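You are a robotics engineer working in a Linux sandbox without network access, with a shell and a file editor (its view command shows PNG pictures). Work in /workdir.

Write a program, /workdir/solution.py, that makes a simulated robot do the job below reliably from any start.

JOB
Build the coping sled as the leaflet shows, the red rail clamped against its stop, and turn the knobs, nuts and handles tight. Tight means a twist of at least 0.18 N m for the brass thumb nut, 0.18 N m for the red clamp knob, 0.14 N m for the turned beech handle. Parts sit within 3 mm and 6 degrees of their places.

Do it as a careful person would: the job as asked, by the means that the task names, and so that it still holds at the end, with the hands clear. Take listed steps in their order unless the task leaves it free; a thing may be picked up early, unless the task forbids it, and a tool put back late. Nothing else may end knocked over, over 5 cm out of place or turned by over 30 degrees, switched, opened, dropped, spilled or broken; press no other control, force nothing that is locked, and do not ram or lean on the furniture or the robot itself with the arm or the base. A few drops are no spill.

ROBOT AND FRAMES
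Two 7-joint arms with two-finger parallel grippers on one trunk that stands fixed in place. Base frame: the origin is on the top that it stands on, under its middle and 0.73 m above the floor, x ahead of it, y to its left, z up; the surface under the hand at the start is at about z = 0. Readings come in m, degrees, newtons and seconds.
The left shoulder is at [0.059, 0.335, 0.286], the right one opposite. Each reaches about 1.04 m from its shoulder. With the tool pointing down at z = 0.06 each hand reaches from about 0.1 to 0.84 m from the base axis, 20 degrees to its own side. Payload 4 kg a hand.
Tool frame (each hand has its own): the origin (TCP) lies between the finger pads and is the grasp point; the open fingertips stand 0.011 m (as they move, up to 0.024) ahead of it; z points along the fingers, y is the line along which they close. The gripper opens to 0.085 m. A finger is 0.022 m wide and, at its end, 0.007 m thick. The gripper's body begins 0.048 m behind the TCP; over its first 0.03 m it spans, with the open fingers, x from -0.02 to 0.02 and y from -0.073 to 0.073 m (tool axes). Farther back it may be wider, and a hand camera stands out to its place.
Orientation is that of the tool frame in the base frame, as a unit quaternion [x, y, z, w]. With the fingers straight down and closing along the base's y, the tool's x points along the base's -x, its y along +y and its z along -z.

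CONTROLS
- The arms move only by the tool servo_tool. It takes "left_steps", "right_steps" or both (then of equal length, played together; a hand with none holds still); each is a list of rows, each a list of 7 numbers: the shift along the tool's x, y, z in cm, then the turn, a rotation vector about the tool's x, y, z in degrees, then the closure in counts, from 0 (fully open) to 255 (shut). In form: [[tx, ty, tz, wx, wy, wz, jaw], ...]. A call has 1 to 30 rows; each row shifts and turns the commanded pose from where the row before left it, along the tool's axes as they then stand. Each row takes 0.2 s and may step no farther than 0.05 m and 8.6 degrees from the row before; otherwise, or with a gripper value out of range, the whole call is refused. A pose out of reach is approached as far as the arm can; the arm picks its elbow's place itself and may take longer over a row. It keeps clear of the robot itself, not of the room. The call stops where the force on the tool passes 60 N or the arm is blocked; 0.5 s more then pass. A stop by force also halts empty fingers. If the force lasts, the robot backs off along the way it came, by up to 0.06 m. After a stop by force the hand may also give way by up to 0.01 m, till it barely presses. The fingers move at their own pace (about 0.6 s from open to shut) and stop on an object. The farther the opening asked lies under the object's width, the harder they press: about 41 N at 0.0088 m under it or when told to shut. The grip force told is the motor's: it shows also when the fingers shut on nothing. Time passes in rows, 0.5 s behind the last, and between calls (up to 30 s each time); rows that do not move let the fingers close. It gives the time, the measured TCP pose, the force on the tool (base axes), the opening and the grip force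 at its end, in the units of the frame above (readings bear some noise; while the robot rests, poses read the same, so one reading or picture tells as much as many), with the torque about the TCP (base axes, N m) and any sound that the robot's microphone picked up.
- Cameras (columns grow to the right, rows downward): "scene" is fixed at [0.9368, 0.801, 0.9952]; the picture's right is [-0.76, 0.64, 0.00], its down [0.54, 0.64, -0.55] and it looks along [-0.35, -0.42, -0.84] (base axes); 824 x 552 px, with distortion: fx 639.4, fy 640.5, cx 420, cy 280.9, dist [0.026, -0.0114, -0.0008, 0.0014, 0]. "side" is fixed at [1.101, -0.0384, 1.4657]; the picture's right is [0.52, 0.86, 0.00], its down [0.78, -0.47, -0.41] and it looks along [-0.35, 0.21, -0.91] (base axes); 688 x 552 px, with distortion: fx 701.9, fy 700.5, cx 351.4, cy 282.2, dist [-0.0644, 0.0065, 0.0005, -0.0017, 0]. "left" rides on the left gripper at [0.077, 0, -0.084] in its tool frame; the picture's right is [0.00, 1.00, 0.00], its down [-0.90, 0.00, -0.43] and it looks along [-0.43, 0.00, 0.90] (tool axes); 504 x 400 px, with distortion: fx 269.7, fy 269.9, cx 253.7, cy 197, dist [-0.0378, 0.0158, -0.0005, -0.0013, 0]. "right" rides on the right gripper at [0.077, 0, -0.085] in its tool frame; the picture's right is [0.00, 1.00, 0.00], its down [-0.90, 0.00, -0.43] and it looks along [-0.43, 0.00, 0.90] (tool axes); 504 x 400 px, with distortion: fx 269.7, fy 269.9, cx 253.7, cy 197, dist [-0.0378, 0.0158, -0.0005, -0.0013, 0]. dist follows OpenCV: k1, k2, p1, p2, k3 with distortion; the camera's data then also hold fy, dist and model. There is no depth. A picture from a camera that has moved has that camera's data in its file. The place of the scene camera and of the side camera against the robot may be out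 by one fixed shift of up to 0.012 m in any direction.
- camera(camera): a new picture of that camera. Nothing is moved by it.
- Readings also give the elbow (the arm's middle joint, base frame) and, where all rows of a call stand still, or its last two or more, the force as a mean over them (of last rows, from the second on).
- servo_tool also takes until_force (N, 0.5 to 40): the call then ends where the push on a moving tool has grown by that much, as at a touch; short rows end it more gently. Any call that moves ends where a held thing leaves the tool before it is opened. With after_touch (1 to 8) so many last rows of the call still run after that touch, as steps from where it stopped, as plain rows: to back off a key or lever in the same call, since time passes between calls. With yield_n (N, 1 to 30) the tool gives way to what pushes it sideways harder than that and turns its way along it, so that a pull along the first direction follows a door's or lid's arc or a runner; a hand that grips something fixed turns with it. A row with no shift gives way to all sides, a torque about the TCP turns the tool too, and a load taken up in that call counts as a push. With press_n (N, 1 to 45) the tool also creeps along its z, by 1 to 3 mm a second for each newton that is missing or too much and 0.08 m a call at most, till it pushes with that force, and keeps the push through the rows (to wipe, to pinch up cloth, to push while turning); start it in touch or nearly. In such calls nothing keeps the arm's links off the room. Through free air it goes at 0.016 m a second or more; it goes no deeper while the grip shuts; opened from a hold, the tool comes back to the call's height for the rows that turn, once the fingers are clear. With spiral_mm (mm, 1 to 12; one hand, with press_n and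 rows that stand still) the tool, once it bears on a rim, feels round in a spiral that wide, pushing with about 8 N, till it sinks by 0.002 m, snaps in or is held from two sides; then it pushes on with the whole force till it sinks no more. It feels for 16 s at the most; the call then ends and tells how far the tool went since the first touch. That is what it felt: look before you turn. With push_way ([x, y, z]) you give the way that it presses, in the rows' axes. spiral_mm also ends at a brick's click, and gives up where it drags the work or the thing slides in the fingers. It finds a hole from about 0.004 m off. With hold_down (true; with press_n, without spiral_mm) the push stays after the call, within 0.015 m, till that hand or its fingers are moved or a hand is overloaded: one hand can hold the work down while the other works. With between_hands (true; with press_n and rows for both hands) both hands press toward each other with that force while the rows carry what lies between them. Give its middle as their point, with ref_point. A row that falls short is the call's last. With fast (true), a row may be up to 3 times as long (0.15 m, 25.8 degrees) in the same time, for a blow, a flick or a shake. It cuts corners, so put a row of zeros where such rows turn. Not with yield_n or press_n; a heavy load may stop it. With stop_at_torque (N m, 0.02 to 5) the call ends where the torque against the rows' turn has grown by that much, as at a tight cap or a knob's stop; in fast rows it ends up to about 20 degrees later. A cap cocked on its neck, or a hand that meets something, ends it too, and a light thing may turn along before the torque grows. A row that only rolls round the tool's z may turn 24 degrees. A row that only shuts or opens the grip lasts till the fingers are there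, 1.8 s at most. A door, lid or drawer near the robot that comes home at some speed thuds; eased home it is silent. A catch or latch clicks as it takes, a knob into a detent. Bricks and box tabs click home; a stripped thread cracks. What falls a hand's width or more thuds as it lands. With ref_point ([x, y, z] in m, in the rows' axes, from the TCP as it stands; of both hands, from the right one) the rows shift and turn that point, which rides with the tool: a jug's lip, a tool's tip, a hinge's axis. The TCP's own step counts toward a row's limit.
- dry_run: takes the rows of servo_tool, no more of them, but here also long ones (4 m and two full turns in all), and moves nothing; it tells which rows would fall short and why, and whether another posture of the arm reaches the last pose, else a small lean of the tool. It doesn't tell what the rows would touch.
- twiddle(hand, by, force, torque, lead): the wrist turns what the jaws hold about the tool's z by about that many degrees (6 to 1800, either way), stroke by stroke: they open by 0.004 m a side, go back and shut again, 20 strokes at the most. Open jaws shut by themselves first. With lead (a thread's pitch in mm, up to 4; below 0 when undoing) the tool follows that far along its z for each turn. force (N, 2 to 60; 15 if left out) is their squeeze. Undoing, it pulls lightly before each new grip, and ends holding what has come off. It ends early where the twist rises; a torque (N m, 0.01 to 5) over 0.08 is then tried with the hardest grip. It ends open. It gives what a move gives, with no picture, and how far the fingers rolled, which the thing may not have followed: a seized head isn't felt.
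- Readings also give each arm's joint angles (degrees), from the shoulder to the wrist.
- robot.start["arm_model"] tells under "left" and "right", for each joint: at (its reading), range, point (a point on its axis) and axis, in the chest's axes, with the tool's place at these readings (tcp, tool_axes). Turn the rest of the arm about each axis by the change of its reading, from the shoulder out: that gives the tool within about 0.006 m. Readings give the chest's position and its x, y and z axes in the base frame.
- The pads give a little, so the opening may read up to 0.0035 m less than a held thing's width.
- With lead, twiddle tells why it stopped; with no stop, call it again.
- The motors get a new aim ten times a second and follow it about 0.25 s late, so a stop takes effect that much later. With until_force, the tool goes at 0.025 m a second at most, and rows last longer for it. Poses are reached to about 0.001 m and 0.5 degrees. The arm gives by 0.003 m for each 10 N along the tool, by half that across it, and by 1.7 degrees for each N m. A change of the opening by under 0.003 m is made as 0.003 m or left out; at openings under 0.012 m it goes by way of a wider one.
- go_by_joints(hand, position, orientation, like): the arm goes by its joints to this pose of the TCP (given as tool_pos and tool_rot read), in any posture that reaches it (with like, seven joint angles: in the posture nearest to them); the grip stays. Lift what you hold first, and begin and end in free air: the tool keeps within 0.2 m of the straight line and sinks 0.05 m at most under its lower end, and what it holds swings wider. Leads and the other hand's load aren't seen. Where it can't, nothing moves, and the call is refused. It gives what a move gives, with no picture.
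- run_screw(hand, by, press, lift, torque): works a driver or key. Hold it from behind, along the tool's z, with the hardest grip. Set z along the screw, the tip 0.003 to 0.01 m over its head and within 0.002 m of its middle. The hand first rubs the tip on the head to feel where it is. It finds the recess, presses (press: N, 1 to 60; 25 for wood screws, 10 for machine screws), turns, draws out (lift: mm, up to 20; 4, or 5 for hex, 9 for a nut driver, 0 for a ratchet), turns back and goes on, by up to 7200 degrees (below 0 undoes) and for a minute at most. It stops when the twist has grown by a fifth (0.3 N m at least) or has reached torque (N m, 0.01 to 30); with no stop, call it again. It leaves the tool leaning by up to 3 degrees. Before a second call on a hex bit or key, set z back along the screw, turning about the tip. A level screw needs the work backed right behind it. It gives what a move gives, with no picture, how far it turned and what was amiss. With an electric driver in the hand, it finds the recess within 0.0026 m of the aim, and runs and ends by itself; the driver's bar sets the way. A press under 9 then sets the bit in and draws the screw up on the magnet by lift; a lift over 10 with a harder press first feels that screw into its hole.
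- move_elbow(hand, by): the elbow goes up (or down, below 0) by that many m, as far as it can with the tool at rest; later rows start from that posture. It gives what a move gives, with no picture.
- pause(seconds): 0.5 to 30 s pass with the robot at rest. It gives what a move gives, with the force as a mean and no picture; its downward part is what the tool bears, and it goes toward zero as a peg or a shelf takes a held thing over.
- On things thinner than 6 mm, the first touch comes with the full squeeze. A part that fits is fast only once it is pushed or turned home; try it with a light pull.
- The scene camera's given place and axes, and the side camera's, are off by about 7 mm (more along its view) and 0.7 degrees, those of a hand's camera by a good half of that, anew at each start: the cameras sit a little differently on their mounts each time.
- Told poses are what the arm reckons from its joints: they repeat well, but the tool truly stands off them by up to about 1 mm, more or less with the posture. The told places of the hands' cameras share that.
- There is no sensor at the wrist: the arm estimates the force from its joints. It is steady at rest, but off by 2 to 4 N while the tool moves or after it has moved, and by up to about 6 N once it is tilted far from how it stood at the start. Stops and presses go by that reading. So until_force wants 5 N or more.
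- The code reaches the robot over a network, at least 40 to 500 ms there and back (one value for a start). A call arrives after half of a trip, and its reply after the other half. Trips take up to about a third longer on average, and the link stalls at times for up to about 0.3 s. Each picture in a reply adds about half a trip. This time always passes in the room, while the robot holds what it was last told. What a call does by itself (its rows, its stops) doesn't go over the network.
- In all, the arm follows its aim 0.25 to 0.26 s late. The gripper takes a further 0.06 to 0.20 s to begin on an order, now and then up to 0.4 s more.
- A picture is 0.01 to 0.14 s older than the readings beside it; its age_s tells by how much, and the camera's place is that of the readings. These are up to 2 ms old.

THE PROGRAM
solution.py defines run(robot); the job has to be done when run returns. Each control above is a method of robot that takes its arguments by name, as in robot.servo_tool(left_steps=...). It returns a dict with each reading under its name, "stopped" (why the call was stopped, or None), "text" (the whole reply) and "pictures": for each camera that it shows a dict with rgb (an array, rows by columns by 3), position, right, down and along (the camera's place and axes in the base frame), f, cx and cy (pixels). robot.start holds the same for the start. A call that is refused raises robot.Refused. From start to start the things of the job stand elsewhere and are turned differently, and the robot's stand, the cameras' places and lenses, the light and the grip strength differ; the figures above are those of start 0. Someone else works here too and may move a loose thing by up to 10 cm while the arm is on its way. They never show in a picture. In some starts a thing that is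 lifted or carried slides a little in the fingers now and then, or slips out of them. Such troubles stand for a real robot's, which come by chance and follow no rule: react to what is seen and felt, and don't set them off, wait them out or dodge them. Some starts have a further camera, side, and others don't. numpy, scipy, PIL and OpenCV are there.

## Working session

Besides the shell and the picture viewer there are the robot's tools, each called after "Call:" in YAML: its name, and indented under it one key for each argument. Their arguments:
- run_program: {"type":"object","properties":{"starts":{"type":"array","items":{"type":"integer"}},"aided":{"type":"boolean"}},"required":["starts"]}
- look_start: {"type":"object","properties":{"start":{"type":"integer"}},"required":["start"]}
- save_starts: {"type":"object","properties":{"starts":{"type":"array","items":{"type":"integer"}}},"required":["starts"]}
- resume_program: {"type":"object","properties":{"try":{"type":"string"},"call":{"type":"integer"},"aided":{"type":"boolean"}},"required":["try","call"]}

Start 0 reads:
clock: 0.0
left_tool_pos: [0.365, 0.5297, 0.3481]
left_tool_rot: [0.001, 1.0, 0.001, 0.0]
left_contact_force: [0.0, 0.0, 0.0]
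left_torque: [0.0, 0.0, 0.0]
left_width: 0.0851
left_grasp_force: 0.2
left_joint angles: [-8.2, 7.3, 29.3, 91.8, -3.5, 81.8, -142.2]
left_elbow: [0.1149, 0.3441, 0.7031]
right_tool_pos: [0.3722, 0.0534, 0.2677]
right_tool_rot: [0.0, 1.0, 0.0, 0.0]
right_contact_force: [0.0, 0.0, 0.0]
right_torque: [0.0, 0.0, 0.0]
right_width: 0.0851
right_grasp_force: 0.1
right_joint angles: [50.5, 27.1, -0.2, 78.4, 0.1, 74.6, 129.2]
right_elbow: [0.1861, -0.1861, 0.6609]
chest position: [-0.0001, -0.0001, 0.2858]
chest axes: [[1.0, 0.0, 0.0], [0.0, 1.0, 0.0], [0.0, 0.0, 1.0]]
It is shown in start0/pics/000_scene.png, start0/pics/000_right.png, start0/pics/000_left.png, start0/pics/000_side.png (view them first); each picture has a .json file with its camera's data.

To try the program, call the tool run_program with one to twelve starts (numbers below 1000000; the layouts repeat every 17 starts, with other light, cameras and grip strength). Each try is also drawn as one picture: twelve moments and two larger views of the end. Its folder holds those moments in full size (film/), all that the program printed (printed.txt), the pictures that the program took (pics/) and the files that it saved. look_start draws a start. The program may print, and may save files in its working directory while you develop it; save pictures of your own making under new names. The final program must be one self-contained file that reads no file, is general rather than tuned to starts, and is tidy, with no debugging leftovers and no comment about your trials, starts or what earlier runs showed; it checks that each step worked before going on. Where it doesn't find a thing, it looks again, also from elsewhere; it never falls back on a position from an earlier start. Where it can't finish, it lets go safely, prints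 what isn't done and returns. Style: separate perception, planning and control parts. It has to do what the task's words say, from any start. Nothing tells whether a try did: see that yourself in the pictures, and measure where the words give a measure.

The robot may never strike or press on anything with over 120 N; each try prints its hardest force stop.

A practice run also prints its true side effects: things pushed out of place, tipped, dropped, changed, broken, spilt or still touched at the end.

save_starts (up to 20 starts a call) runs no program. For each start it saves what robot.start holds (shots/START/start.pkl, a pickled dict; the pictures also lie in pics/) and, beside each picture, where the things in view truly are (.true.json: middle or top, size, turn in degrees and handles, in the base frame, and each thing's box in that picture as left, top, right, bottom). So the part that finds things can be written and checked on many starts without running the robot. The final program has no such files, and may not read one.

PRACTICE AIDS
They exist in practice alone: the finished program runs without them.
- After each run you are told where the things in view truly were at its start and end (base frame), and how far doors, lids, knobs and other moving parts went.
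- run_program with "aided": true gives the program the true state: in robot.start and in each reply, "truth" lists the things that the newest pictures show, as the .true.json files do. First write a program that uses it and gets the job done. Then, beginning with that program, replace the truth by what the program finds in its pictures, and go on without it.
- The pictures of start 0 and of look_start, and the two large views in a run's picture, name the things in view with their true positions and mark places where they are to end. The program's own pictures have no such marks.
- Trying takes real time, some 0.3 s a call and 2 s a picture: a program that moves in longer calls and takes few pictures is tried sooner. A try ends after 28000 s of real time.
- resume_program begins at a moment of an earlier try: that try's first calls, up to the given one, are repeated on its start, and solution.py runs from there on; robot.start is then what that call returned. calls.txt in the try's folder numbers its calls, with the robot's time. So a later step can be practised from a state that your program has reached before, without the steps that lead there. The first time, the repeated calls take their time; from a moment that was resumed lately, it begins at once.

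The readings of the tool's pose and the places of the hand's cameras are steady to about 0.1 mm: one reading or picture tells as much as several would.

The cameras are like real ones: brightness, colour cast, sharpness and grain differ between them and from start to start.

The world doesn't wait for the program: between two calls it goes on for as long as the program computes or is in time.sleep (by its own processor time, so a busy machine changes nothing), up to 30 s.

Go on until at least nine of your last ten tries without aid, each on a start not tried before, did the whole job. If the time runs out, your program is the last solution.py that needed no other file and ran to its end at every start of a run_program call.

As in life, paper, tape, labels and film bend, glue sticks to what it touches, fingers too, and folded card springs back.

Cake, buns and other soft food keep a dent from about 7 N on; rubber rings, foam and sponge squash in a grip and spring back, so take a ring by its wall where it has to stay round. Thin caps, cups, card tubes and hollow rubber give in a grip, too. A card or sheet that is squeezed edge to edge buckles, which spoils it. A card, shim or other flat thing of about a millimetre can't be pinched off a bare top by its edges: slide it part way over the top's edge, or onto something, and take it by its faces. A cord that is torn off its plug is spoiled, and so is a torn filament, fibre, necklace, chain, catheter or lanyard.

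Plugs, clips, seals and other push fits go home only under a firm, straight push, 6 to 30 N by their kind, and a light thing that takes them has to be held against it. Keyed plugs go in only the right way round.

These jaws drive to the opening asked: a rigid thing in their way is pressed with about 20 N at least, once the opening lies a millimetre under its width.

```bash
cd /workdir; ls -laR . | head -50; cat start0/pics/*.json; nproc; free -g; python3 -c "import cv2, numpy, scipy; print(cv2.__version__, numpy.__version__, scipy.__version__)"; python3 --version
```

```text
.:
total 16
drwxr-xr-x  4 agent agent 4096 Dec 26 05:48 .
drwxr-xr-x 22 root  root  4096 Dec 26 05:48 ..
drwxr-xr-x  2 agent agent 4096 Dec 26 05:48 pics
drwxr-xr-x  3 agent agent 4096 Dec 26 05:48 start0

./pics:
total 8
drwxr-xr-x 2 agent agent 4096 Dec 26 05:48 .
drwxr-xr-x 4 agent agent 4096 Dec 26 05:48 ..

./start0:
total 12
drwxr-xr-x 3 agent agent 4096 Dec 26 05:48 .
drwxr-xr-x 4 agent agent 4096 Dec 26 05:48 ..
drwxr-xr-x 2 agent agent 4096 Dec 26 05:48 pics

./start0/pics:
total 1704
drwxr-xr-x 2 agent agent   4096 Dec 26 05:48 .
drwxr-xr-x 3 agent agent   4096 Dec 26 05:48 ..
-rw-r--r-- 1 agent agent    275 Jan  1  1970 000_left.json
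-rw-r--r-- 1 agent agent 285664 Jan  1  1970 000_left.png
-rw-r--r-- 1 agent agent    273 Jan  1  1970 000_right.json
-rw-r--r-- 1 agent agent 262775 Jan  1  1970 000_right.png
-rw-r--r-- 1 agent agent    273 Jan  1  1970 000_scene.json
-rw-r--r-- 1 agent agent 637068 Jan  1  1970 000_scene.png
-rw-r--r-- 1 agent agent    275 Jan  1  1970 000_side.json
-rw-r--r-- 1 agent agent 528148 Jan  1  1970 000_side.png
{"position": [0.2881, 0.5301, 0.4318], "right": [0.0009, 1.0, 0.0029], "down": [0.9026, -0.0021, 0.4306], "along": [0.4306, 0.0022, -0.9026], "f": 269.7, "cx": 253.7, "cy": 197.0, "fy": 269.9, "dist": [-0.0378, 0.0158, -0.0005, -0.0013, 0], "model": "radial", "age_s": 0.023}{"position": [0.2958, 0.0535, 0.3521], "right": [0.0003, 1.0, 0.0023], "down": [0.9022, -0.0013, 0.4314], "along": [0.4314, 0.002, -0.9022], "f": 269.7, "cx": 253.7, "cy": 197.0, "fy": 269.9, "dist": [-0.0378, 0.0158, -0.0005, -0.0013, 0], "model": "radial", "age_s": 0.04}{"position": [0.9368, 0.801, 0.9952], "right": [-0.7643, 0.6449, 0.0], "down": [0.5388, 0.6385, -0.5496], "along": [-0.3544, -0.42, -0.8355], "f": 639.4, "cx": 420.0, "cy": 280.9, "fy": 640.5, "dist": [0.026, -0.0114, -0.0008, 0.0014, 0], "model": "radial", "age_s": 0.028}{"position": [1.101, -0.0384, 1.4657], "right": [0.5175, 0.8557, 0.0], "down": [0.7823, -0.473, -0.4053], "along": [-0.3469, 0.2098, -0.9142], "f": 701.9, "cx": 351.4, "cy": 282.2, "fy": 700.5, "dist": [-0.0644, 0.0065, 0.0005, -0.0017, 0], "model": "radial", "age_s": 0.045}2
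               total        used        free      shared  buff/cache   available
Mem:               3           0           3           0           0           3
Swap:              0           0           0
4.12.0 2.3.5 1.16.1
Python 3.13.15
```

View /workdir/start0/pics/000_scene.png

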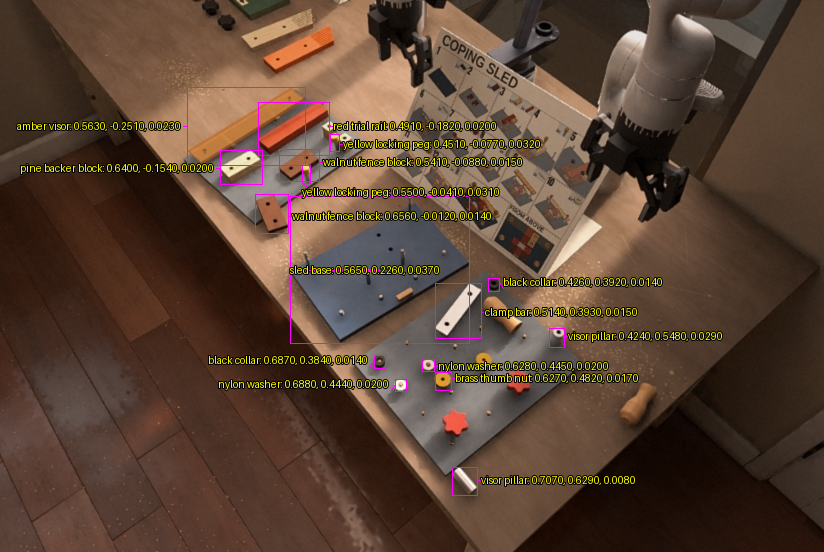

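View /workdir/start0/pics/000_right.png

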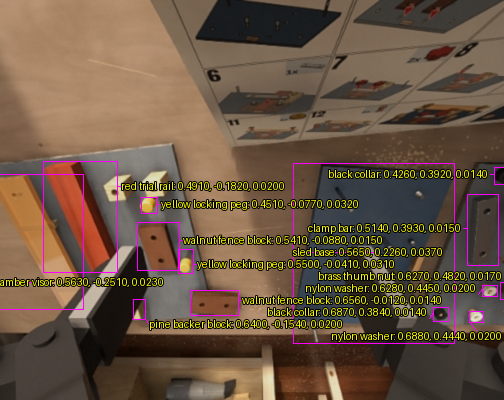

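View /workdir/start0/pics/000_left.png

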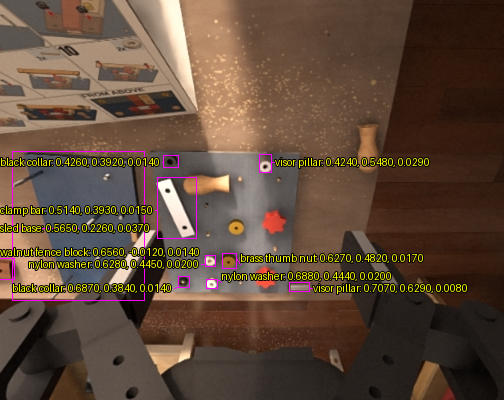

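View /workdir/start0/pics/000_side.png

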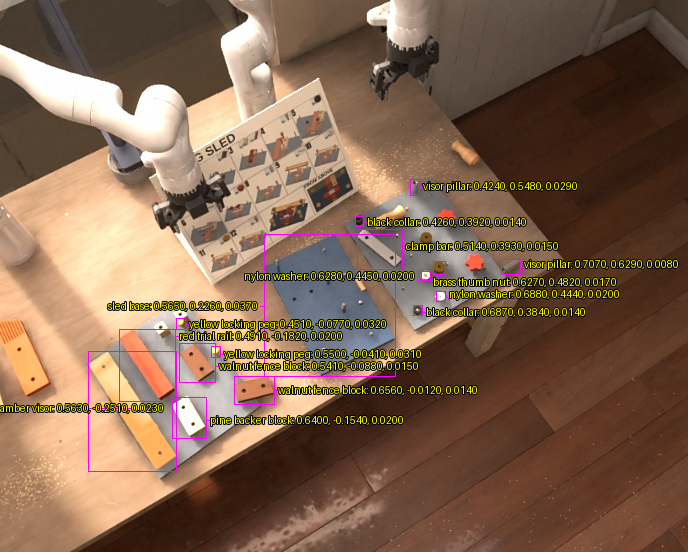

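Call:
save_starts:
  starts: [0,1,2,3,4,5,6,7,8,9,10,11,12,13,14,15,16]

```text
shots/0: start.pkl, pics/000_scene.true.json, pics/000_right.true.json, pics/000_left.true.json, pics/000_side.true.json
shots/1: start.pkl, pics/000_scene.true.json, pics/000_right.true.json, pics/000_left.true.json, pics/000_side.true.json
shots/2: start.pkl, pics/000_scene.true.json, pics/000_right.true.json, pics/000_left.true.json, pics/000_side.true.json
shots/3: start.pkl, pics/000_scene.true.json, pics/000_right.true.json, pics/000_left.true.json, pics/000_side.true.json
shots/4: start.pkl, pics/000_scene.true.json, pics/000_right.true.json, pics/000_left.true.json, pics/000_side.true.json
shots/5: start.pkl, pics/000_scene.true.json, pics/000_right.true.json, pics/000_left.true.json, pics/000_side.true.json
shots/6: start.pkl, pics/000_scene.true.json, pics/000_right.true.json, pics/000_left.true.json, pics/000_side.true.json
shots/7: start.pkl, pics/000_scene.true.json, pics/000_right.true.json, pics/000_left.true.json, pics/000_side.true.json
shots/8: start.pkl, pics/000_scene.true.json, pics/000_right.true.json, pics/000_left.true.json, pics/000_side.true.json
shots/9: start.pkl, pics/000_scene.true.json, pics/000_right.true.json, pics/000_left.true.json, pics/000_side.true.json
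shots/10: start.pkl, pics/000_scene.true.json, pics/000_right.true.json, pics/000_left.true.json, pics/000_side.true.json
shots/11: start.pkl, pics/000_scene.true.json, pics/000_right.true.json, pics/000_left.true.json, pics/000_side.true.json
shots/12: start.pkl, pics/000_scene.true.json, pics/000_right.true.json, pics/000_left.true.json, pics/000_side.true.json
shots/13: start.pkl, pics/000_scene.true.json, pics/000_right.true.json, pics/000_left.true.json, pics/000_side.true.json
shots/14: start.pkl, pics/000_scene.true.json, pics/000_right.true.json, pics/000_left.true.json, pics/000_side.true.json
shots/15: start.pkl, pics/000_scene.true.json, pics/000_right.true.json, pics/000_left.true.json, pics/000_side.true.json
shots/16: start.pkl, pics/000_scene.true.json, pics/000_right.true.json, pics/000_left.true.json, pics/000_side.true.json
```

```bash
cd /workdir; ls shots/0 shots/0/pics; cat shots/0/pics/000_scene.true.json; python3 -c "
import pickle
d=pickle.load(open('shots/0/start.pkl','rb'))
for k,v in d.items():
    if k=='pictures':
        for c,p in v.items():
            print(c,{kk:(vv if kk!='rgb' else vv.shape) for kk,vv in p.items()})
    else: print(k,':',v)
"
```

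```text
shots/0:
pics
start.pkl

shots/0/pics:
000_left.json
000_left.png
000_left.true.json
000_right.json
000_right.png
000_right.true.json
000_scene.json
000_scene.png
000_scene.true.json
000_side.json
000_side.png
000_side.true.json
{"time_s": 0.0, "things": [{"name": "sled base", "centre": [0.565, 0.226, 0.037], "size": [0.29, 0.18, 0.074], "yaw": 176.0, "tilt": 0, "foot_top_z": [0.0, 0.074], "box": [290, 196, 469, 343]}, {"name": "amber visor", "centre": [0.563, -0.251, 0.023], "size": [0.28, 0.048, 0.008], "yaw": -174.0, "tilt": 0, "foot_top_z": [0.019, 0.027], "box": [187, 87, 305, 165]}, {"name": "red trial rail", "centre": [0.491, -0.182, 0.02], "size": [0.036, 0.166, 0.022], "yaw": 96.0, "tilt": 0, "foot_top_z": [0.009, 0.031], "box": [258, 102, 329, 155]}, {"name": "pine backer block", "centre": [0.64, -0.154, 0.02], "size": [0.036, 0.076, 0.022], "yaw": -88.0, "tilt": 0, "foot_top_z": [0.009, 0.031], "box": [220, 150, 262, 184]}, {"name": "clamp bar", "centre": [0.514, 0.393, 0.015], "size": [0.115, 0.026, 0.012], "yaw": 16.0, "tilt": 0, "foot_top_z": [0.009, 0.021], "box": [435, 283, 481, 338]}, {"name": "walnut fence block", "centre": [0.656, -0.012, 0.014], "size": [0.04, 0.076, 0.012], "yaw": 167.0, "tilt": 10, "foot_top_z": [0.0, 0.027], "box": [255, 194, 288, 233]}, {"name": "yellow locking peg", "centre": [0.451, -0.077, 0.032], "size": [0.016, 0.016, 0.043], "yaw": -86.0, "tilt": 6, "foot_top_z": [0.01, 0.054], "box": [330, 134, 339, 151]}, {"name": "black collar", "centre": [0.687, 0.384, 0.014], "size": [0.02, 0.02, 0.01], "yaw": 89.0, "tilt": 0, "foot_top_z": [0.009, 0.019], "box": [374, 355, 385, 368]}, {"name": "visor pillar", "centre": [0.424, 0.548, 0.029], "size": [0.018, 0.018, 0.04], "yaw": -170.0, "tilt": 0, "foot_top_z": [0.009, 0.049], "box":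 [549, 328, 564, 347]}, {"name": "nylon washer", "centre": [0.688, 0.444, 0.02], "size": [0.02, 0.02, 0.005], "yaw": 89.0, "tilt": 0, "foot_top_z": [0.017, 0.022], "box": [395, 379, 406, 391]}, {"name": "walnut fence block", "centre": [0.541, -0.088, 0.015], "size": [0.04, 0.076, 0.012], "yaw": 96.0, "tilt": 0, "foot_top_z": [0.009, 0.021], "box": [279, 149, 319, 181]}, {"name": "yellow locking peg", "centre": [0.55, -0.041, 0.031], "size": [0.016, 0.016, 0.043], "yaw": 175.0, "tilt": 0, "foot_top_z": [0.009, 0.052], "box": [302, 165, 310, 183]}, {"name": "black collar", "centre": [0.426, 0.392, 0.014], "size": [0.02, 0.02, 0.01], "yaw": 80.0, "tilt": 0, "foot_top_z": [0.009, 0.019], "box": [488, 278, 499, 291]}, {"name": "visor pillar", "centre": [0.707, 0.629, 0.008], "size": [0.018, 0.018, 0.04], "yaw": 1.0, "tilt": 90, "foot_top_z": [-0.003, 0.02], "box": [452, 467, 477, 495]}, {"name": "nylon washer", "centre": [0.628, 0.445, 0.02], "size": [0.02, 0.02, 0.005], "yaw": 89.0, "tilt": 0, "foot_top_z": [0.017, 0.022], "box": [422, 359, 434, 371]}, {"name": "brass thumb nut", "centre": [0.627, 0.482, 0.017], "size": [0.027, 0.027, 0.016], "yaw": -5.0, "tilt": 0, "foot_top_z": [0.009, 0.025], "box": [435, 372, 451, 390]}]}stopped : None
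text : clock: 0.0
left_tool_pos: [0.365, 0.5297, 0.3481]
left_tool_rot: [0.001, 1.0, 0.001, 0.0]
left_contact_force: [0.0, 0.0, 0.0]
left_torque: [0.0, 0.0, 0.0]
left_width: 0.0851
left_grasp_force: 0.2
left_joint angles: [-8.2, 7.3, 29.3, 91.8, -3.5, 81.8, -142.2]
left_elbow: [0.1149, 0.3441, 0.7031]
right_tool_pos: [0.3722, 0.0534, 0.2677]
right_tool_rot: [0.0, 1.0, 0.0, 0.0]
right_contact_force: [0.0, 0.0, 0.0]
right_torque: [0.0, 0.0, 0.0]
right_width: 0.0851
right_grasp_force: 0.1
right_joint angles: [50.5, 27.1, -0.2, 78.4, 0.1, 74.6, 129.2]
right_elbow: [0.1861, -0.1861, 0.6609]
chest position: [-0.0001, -0.0001, 0.2858]
chest axes: [[1.0, 0.0, 0.0], [0.0, 1.0, 0.0], [0.0, 0.0, 1.0]]
clock : 0.0
left_tool_pos : [0.365, 0.5297, 0.3481]
left_tool_rot : [0.001, 1.0, 0.001, 0.0]
left_contact_force : [0.0, 0.0, 0.0]
left_torque : [0.0, 0.0, 0.0]
left_width : 0.0851
left_grasp_force : 0.2
left_joint angles : [-8.2, 7.3, 29.3, 91.8, -3.5, 81.8, -142.2]
left_elbow : [0.1149, 0.3441, 0.7031]
right_tool_pos : [0.3722, 0.0534, 0.2677]
right_tool_rot : [0.0, 1.0, 0.0, 0.0]
right_contact_force : [0.0, 0.0, 0.0]
right_torque : [0.0, 0.0, 0.0]
right_width : 0.0851
right_grasp_force : 0.1
right_joint angles : [50.5, 27.1, -0.2, 78.4, 0.1, 74.6, 129.2]
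right_elbow : [0.1861, -0.1861, 0.6609]
chest position : [-0.0001, -0.0001, 0.2858]
chest axes : [[1.0, 0.0, 0.0], [0.0, 1.0, 0.0], [0.0, 0.0, 1.0]]
scene {'position': array([0.9368, 0.801 , 0.9952]), 'right': array([-0.7643,  0.6449,  0.    ]), 'down': array([ 0.5388,  0.6385, -0.5496]), 'along': array([-0.3544, -0.42  , -0.8355]), 'f': 639.4, 'cx': 420.0, 'cy': 280.9, 'fy': 640.5, 'dist': array([ 0.026 , -0.0114, -0.0008,  0.0014,  0.    ]), 'model': 'radial', 'age_s': 0.028, 'rgb': (552, 824, 3)}
right {'position': array([0.2958, 0.0535, 0.3521]), 'right': array([3.0e-04, 1.0e+00, 2.3e-03]), 'down': array([ 0.9022, -0.0013,  0.4314]), 'along': array([ 0.4314,  0.002 , -0.9022]), 'f': 269.7, 'cx': 253.7, 'cy': 197.0, 'fy': 269.9, 'dist': array([-0.0378,  0.0158, -0.0005, -0.0013,  0.    ]), 'model': 'radial', 'age_s': 0.04, 'rgb': (400, 504, 3)}
left {'position': array([0.2881, 0.5301, 0.4318]), 'right': array([9.0e-04, 1.0e+00, 2.9e-03]), 'down': array([ 0.9026, -0.0021,  0.4306]), 'along': array([ 0.4306,  0.0022, -0.9026]), 'f': 269.7, 'cx': 253.7, 'cy': 197.0, 'fy': 269.9, 'dist': array([-0.0378,  0.0158, -0.0005, -0.0013,  0.    ]), 'model': 'radial', 'age_s': 0.023, 'rgb': (400, 504, 3)}
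side {'position': array([ 1.101 , -0.0384,  1.4657]), 'right': array([0.5175, 0.8557, 0.    ]), 'down': array([ 0.7823, -0.473 , -0.4053]), 'along': array([-0.3469,  0.2098, -0.9142]), 'f': 701.9, 'cx': 351.4, 'cy': 282.2, 'fy': 700.5, 'dist': array([-0.0644,  0.0065,  0.0005, -0.0017,  0.    ]), 'model': 'radial', 'age_s': 0.045, 'rgb': (552, 688, 3)}
arm_model : {'left': {'at': [-8.18, 7.3, 29.26, 91.82, -3.52, 81.82, -142.2], 'range': [[-175.0, 175.0], [-126.0, 126.0], [-175.0, 175.0], [2.0, 145.0], [-175.0, 175.0], [-117.0, 117.0], [-175.0, 175.0]], 'point': [[0.06, 0.33, -0.1283], [0.0592, 0.3353, 0.0], [0.0848, 0.3454, 0.2087], [0.1151, 0.3442, 0.417], [0.282, 0.4654, 0.3869], [0.365, 0.5295, 0.3719], [0.365, 0.5295, 0.2044]], 'axis': [[0.0, 0.0, -1.0], [-0.1423, 0.9898, 0.0], [0.1257, 0.0181, 0.9919], [-0.6041, 0.7945, 0.0621], [0.7825, 0.6061, -0.1423], [-0.6122, 0.7907, 0.0014], [-0.0009, 0.0011, -1.0]], 'slides': [False, False, False, False, False, False, False], 'tcp': [0.3649, 0.5297, 0.0624], 'tool_axes': [[-1.0, 0.0009, 0.0009], [0.0009, 1.0, 0.0011], [-0.0009, 0.0011, -1.0]]}, 'right': {'at': [50.54, 27.05, -0.19, 78.35, 0.07, 74.57, 129.25], 'range': [[-175.0, 175.0], [-126.0, 126.0], [-175.0, 175.0], [2.0, 145.0], [-175.0, 175.0], [-117.0, 117.0], [-175.0, 175.0]], 'point': [[0.06, -0.33, -0.1283], [0.0641, -0.3334, 0.0], [0.1299, -0.2636, 0.1874], [0.1858, -0.1857, 0.3748], [0.308, -0.0261, 0.3194], [0.3726, 0.0531, 0.2913], [0.3724, 0.0533, 0.1238]], 'axis': [[0.0, 0.0, 1.0], [-0.772, 0.6356, 0.0], [-0.2891, -0.3511, -0.8906], [-0.7739, 0.6334, 0.0015], [-0.6103, -0.7463, 0.2656], [-0.7741, 0.6331, 0.0003], [-0.0001, -0.0005, 1.0]], 'slides': [False, False, False, False, False, False, False], 'tcp': [0.3724, 0.0534, -0.0182], 'tool_axes': [[-1.0, 0.0005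, -0.0001], [0.0005, 1.0, 0.0006], [0.0001, 0.0005, -1.0]]}}
```

View /workdir/shots/0/pics/000_scene.png

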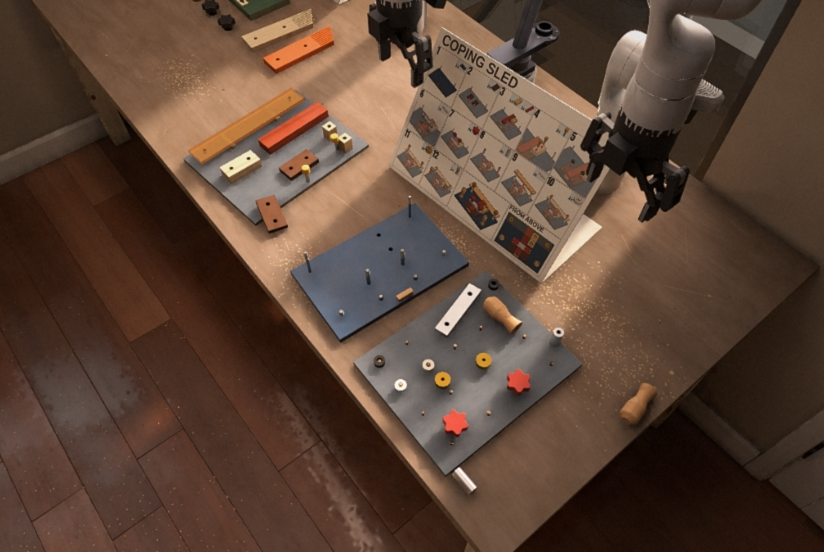

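```bash
cd /workdir; python3 -c "
import cv2, numpy as np
for g in range(3):
    ims=[cv2.imread(f'shots/{i}/pics/000_scene.png') for i in range(1+g*6,min(17,7+g*6))]
    print([im.shape for im in ims])
    ims=[cv2.resize(im,(824,552)) for im in ims]
    while len(ims)<6: ims.append(np.zeros_like(ims[0]))
    cv2.imwrite(f'/tmp/m{g}.png',np.vstack([np.hstack(ims[k:k+2]) for k in (0,2,4)]))
"
python3 - <<'E'
import json,glob
for s in range(17):
    seen={}
    for f in glob.glob(f'/workdir/shots/{s}/pics/*.true.json'):
        for t in json.load(open(f))['things']:
            seen[(t['name'],tuple(t['centre']))]=t
    print('== start',s)
    if s<3:
      for k in sorted(seen):
        t=seen[k]; print('  ',t['name'],t['centre'],t['size'],t['yaw'],t['tilt'],t['foot_top_z'],{a:b for a,b in t.items() if a not in('name','centre','size','yaw','tilt','foot_top_z','box')})
    else:
      print([ (k[0],k[1],seen[k]['tilt']) for k in sorted(seen) if seen[k]['tilt']>0 or k[0]=='sled base'], [seen[k]['yaw'] for k in seen if k[0]=='sled base'], len(seen))
E
```

```text
[(552, 824, 3), (552, 824, 3), (552, 824, 3), (552, 824, 3), (552, 824, 3), (552, 824, 3)]
[(552, 824, 3), (552, 824, 3), (552, 824, 3), (552, 824, 3), (552, 824, 3), (552, 824, 3)]
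[(552, 824, 3), (552, 824, 3), (552, 824, 3), (552, 824, 3)]
== start 0
   amber visor [0.563, -0.251, 0.023] [0.28, 0.048, 0.008] -174.0 0 [0.019, 0.027] {}
   black collar [0.426, 0.392, 0.014] [0.02, 0.02, 0.01] 80.0 0 [0.009, 0.019] {}
   black collar [0.687, 0.384, 0.014] [0.02, 0.02, 0.01] 89.0 0 [0.009, 0.019] {}
   brass thumb nut [0.627, 0.482, 0.017] [0.027, 0.027, 0.016] -5.0 0 [0.009, 0.025] {}
   clamp bar [0.514, 0.393, 0.015] [0.115, 0.026, 0.012] 16.0 0 [0.009, 0.021] {}
   nylon washer [0.628, 0.445, 0.02] [0.02, 0.02, 0.005] 89.0 0 [0.017, 0.022] {}
   nylon washer [0.688, 0.444, 0.02] [0.02, 0.02, 0.005] 89.0 0 [0.017, 0.022] {}
   pine backer block [0.64, -0.154, 0.02] [0.036, 0.076, 0.022] -88.0 0 [0.009, 0.031] {}
   red trial rail [0.491, -0.182, 0.02] [0.036, 0.166, 0.022] 96.0 0 [0.009, 0.031] {}
   sled base [0.565, 0.226, 0.037] [0.29, 0.18, 0.074] 176.0 0 [0.0, 0.074] {}
   visor pillar [0.424, 0.548, 0.029] [0.018, 0.018, 0.04] -170.0 0 [0.009, 0.049] {}
   visor pillar [0.707, 0.629, 0.008] [0.018, 0.018, 0.04] 1.0 90 [-0.003, 0.02] {}
   walnut fence block [0.541, -0.088, 0.015] [0.04, 0.076, 0.012] 96.0 0 [0.009, 0.021] {}
   walnut fence block [0.656, -0.012, 0.014] [0.04, 0.076, 0.012] 167.0 10 [0.0, 0.027] {}
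   yellow locking peg [0.451, -0.077, 0.032] [0.016, 0.016, 0.043] -86.0 6 [0.01, 0.054] {}
   yellow locking peg [0.55, -0.041, 0.031] [0.016, 0.016, 0.043] 175.0 0 [0.009, 0.052] {}
== start 1
   amber visor [0.542, -0.235, 0.023] [0.28, 0.048, 0.008] 179.0 0 [0.019, 0.027] {}
   black collar [0.502, 0.549, 0.014] [0.02, 0.02, 0.01] -169.0 0 [0.009, 0.019] {}
   black collar [0.711, 0.566, 0.011] [0.02, 0.02, 0.01] -89.0 44 [0.0, 0.021] {}
   brass thumb nut [0.715, 0.477, 0.01] [0.027, 0.027, 0.016] -169.0 15 [-0.002, 0.021] {}
   clamp bar [0.465, 0.387, 0.015] [0.115, 0.026, 0.012] -180.0 0 [0.009, 0.021] {}
   nylon washer [0.61, 0.45, 0.02] [0.02, 0.02, 0.005] 90.0 0 [0.017, 0.022] {}
   nylon washer [0.67, 0.45, 0.02] [0.02, 0.02, 0.005] 90.0 0 [0.017, 0.022] {}
   pine backer block [0.661, -0.169, 0.02] [0.036, 0.076, 0.022] -78.0 0 [0.009, 0.031] {}
   red trial rail [0.479, -0.156, 0.02] [0.036, 0.166, 0.022] 89.0 0 [0.009, 0.031] {}
   sled base [0.51, 0.187, 0.037] [0.29, 0.18, 0.074] 91.0 0 [0.0, 0.074] {}
   visor pillar [0.552, 0.395, 0.029] [0.018, 0.018, 0.04] -64.0 0 [0.009, 0.049] {}
   visor pillar [0.594, 0.397, 0.029] [0.018, 0.018, 0.04] -33.0 0 [0.009, 0.049] {}
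   walnut fence block [0.557, -0.034, 0.015] [0.04, 0.076, 0.012] -1.0 0 [0.009, 0.021] {}
   walnut fence block [0.685, -0.089, 0.015] [0.04, 0.076, 0.012] -66.0 0 [0.009, 0.021] {}
   yellow locking peg [0.386, -0.11, 0.012] [0.016, 0.016, 0.043] -88.0 64 [-0.007, 0.032] {}
   yellow locking peg [0.481, -0.055, 0.031] [0.016, 0.016, 0.043] 98.0 0 [0.009, 0.052] {}
== start 2
   amber visor [0.547, -0.238, 0.023] [0.28, 0.048, 0.008] 177.0 0 [0.019, 0.027] {}
   black collar [0.6, 0.375, 0.014] [0.02, 0.02, 0.01] -48.0 0 [0.009, 0.019] {}
   black collar [0.715, 0.451, 0.005] [0.02, 0.02, 0.01] 3.0 0 [0.0, 0.01] {}
   brass thumb nut [0.661, 0.515, 0.017] [0.027, 0.027, 0.016] 92.0 0 [0.009, 0.025] {}
   clamp bar [0.443, 0.365, 0.015] [0.115, 0.026, 0.012] 5.0 0 [0.009, 0.021] {}
   nylon washer [0.603, 0.453, 0.02] [0.02, 0.02, 0.005] 92.0 0 [0.017, 0.022] {}
   nylon washer [0.663, 0.455, 0.02] [0.02, 0.02, 0.005] 92.0 0 [0.017, 0.022] {}
   pine backer block [0.693, -0.137, 0.02] [0.036, 0.076, 0.022] 116.0 0 [0.009, 0.031] {}
   red trial rail [0.487, -0.158, 0.02] [0.036, 0.166, 0.022] 87.0 0 [0.009, 0.031] {}
   sled base [0.547, 0.17, 0.037] [0.29, 0.18, 0.074] 172.0 0 [0.0, 0.074] {}
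   visor pillar [0.554, 0.521, 0.029] [0.018, 0.018, 0.04] -107.0 0 [0.009, 0.049] {}
   visor pillar [0.558, 0.411, 0.029] [0.018, 0.018, 0.04] -172.0 0 [0.009, 0.049] {}
   walnut fence block [0.409, -0.046, 0.015] [0.04, 0.076, 0.012] 172.0 0 [0.009, 0.021] {}
   walnut fence block [0.689, -0.043, 0.015] [0.04, 0.076, 0.012] -4.0 0 [0.009, 0.021] {}
   yellow locking peg [0.486, -0.084, 0.031] [0.016, 0.016, 0.043] -34.0 0 [0.009, 0.052] {}
   yellow locking peg [0.601, -0.119, 0.031] [0.016, 0.016, 0.043] 91.0 0 [0.009, 0.052] {}
== start 3
[('sled base', (0.57, 0.19, 0.037), 0), ('walnut fence block', (0.677, -0.01, 0.012), 19), ('yellow locking peg', (0.593, 0.064, 0.007), 82)] [-16.0] 16
== start 4
[('sled base', (0.49, 0.174, 0.037), 0)] [93.0] 16
== start 5
[('sled base', (0.565, 0.161, 0.037), 0), ('walnut fence block', (0.507, 0.005, 0.013), 20)] [176.0] 16
== start 6
[('brass thumb nut', (0.715, 0.521, 0.011), 42), ('sled base', (0.543, 0.22, 0.037), 0), ('visor pillar', (0.731, 0.346, 0.008), 90), ('yellow locking peg', (0.461, 0.031, 0.007), 82)] [6.0] 16
== start 7
[('sled base', (0.545, 0.179, 0.037), 0)] [89.0] 16
== start 8
[('black collar', (0.611, 0.354, 0.01), 40), ('brass thumb nut', (0.715, 0.452, 0.009), 15), ('sled base', (0.489, 0.186, 0.037), 0)] [90.0] 16
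== start 9
[('black collar', (0.381, 0.437, 0.009), 90), ('black collar', (0.561, 0.362, 0.01), 46), ('brass thumb nut', (0.719, 0.51, 0.014), 90), ('sled base', (0.521, 0.17, 0.037), 0), ('walnut fence block', (0.705, -0.038, 0.012), 16)] [-80.0] 16
== start 10
[('sled base', (0.566, 0.166, 0.037), 0), ('yellow locking peg', (0.361, -0.106, 0.007), 82), ('yellow locking peg', (0.457, 0.07, 0.007), 82)] [-93.0] 16
== start 11
[('sled base', (0.584, 0.182, 0.037), 0), ('visor pillar', (0.734, 0.536, 0.008), 90), ('walnut fence block', (0.697, -0.052, 0.015), 12)] [107.0] 16
== start 12
[('black collar', (0.678, 0.351, 0.009), 34), ('black collar', (0.72, 0.583, 0.009), 90), ('sled base', (0.557, 0.162, 0.037), 0)] [21.0] 16
== start 13
[('brass thumb nut', (0.714, 0.455, 0.01), 15), ('sled base', (0.586, 0.183, 0.037), 0)] [-100.0] 16
== start 14
[('sled base', (0.544, 0.162, 0.037), 0), ('yellow locking peg', (0.581, 0.017, 0.022), 180)] [177.0] 16
== start 15
[('sled base', (0.568, 0.202, 0.037), 0), ('visor pillar', (0.36, 0.498, 0.008), 90), ('yellow locking peg', (0.389, 0.044, 0.007), 82)] [165.0] 16
== start 16
[('sled base', (0.529, 0.221, 0.037), 0), ('visor pillar', (0.404, 0.69, 0.008), 90), ('walnut fence block', (0.7, 0.039, 0.014), 13)] [87.0] 16
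```

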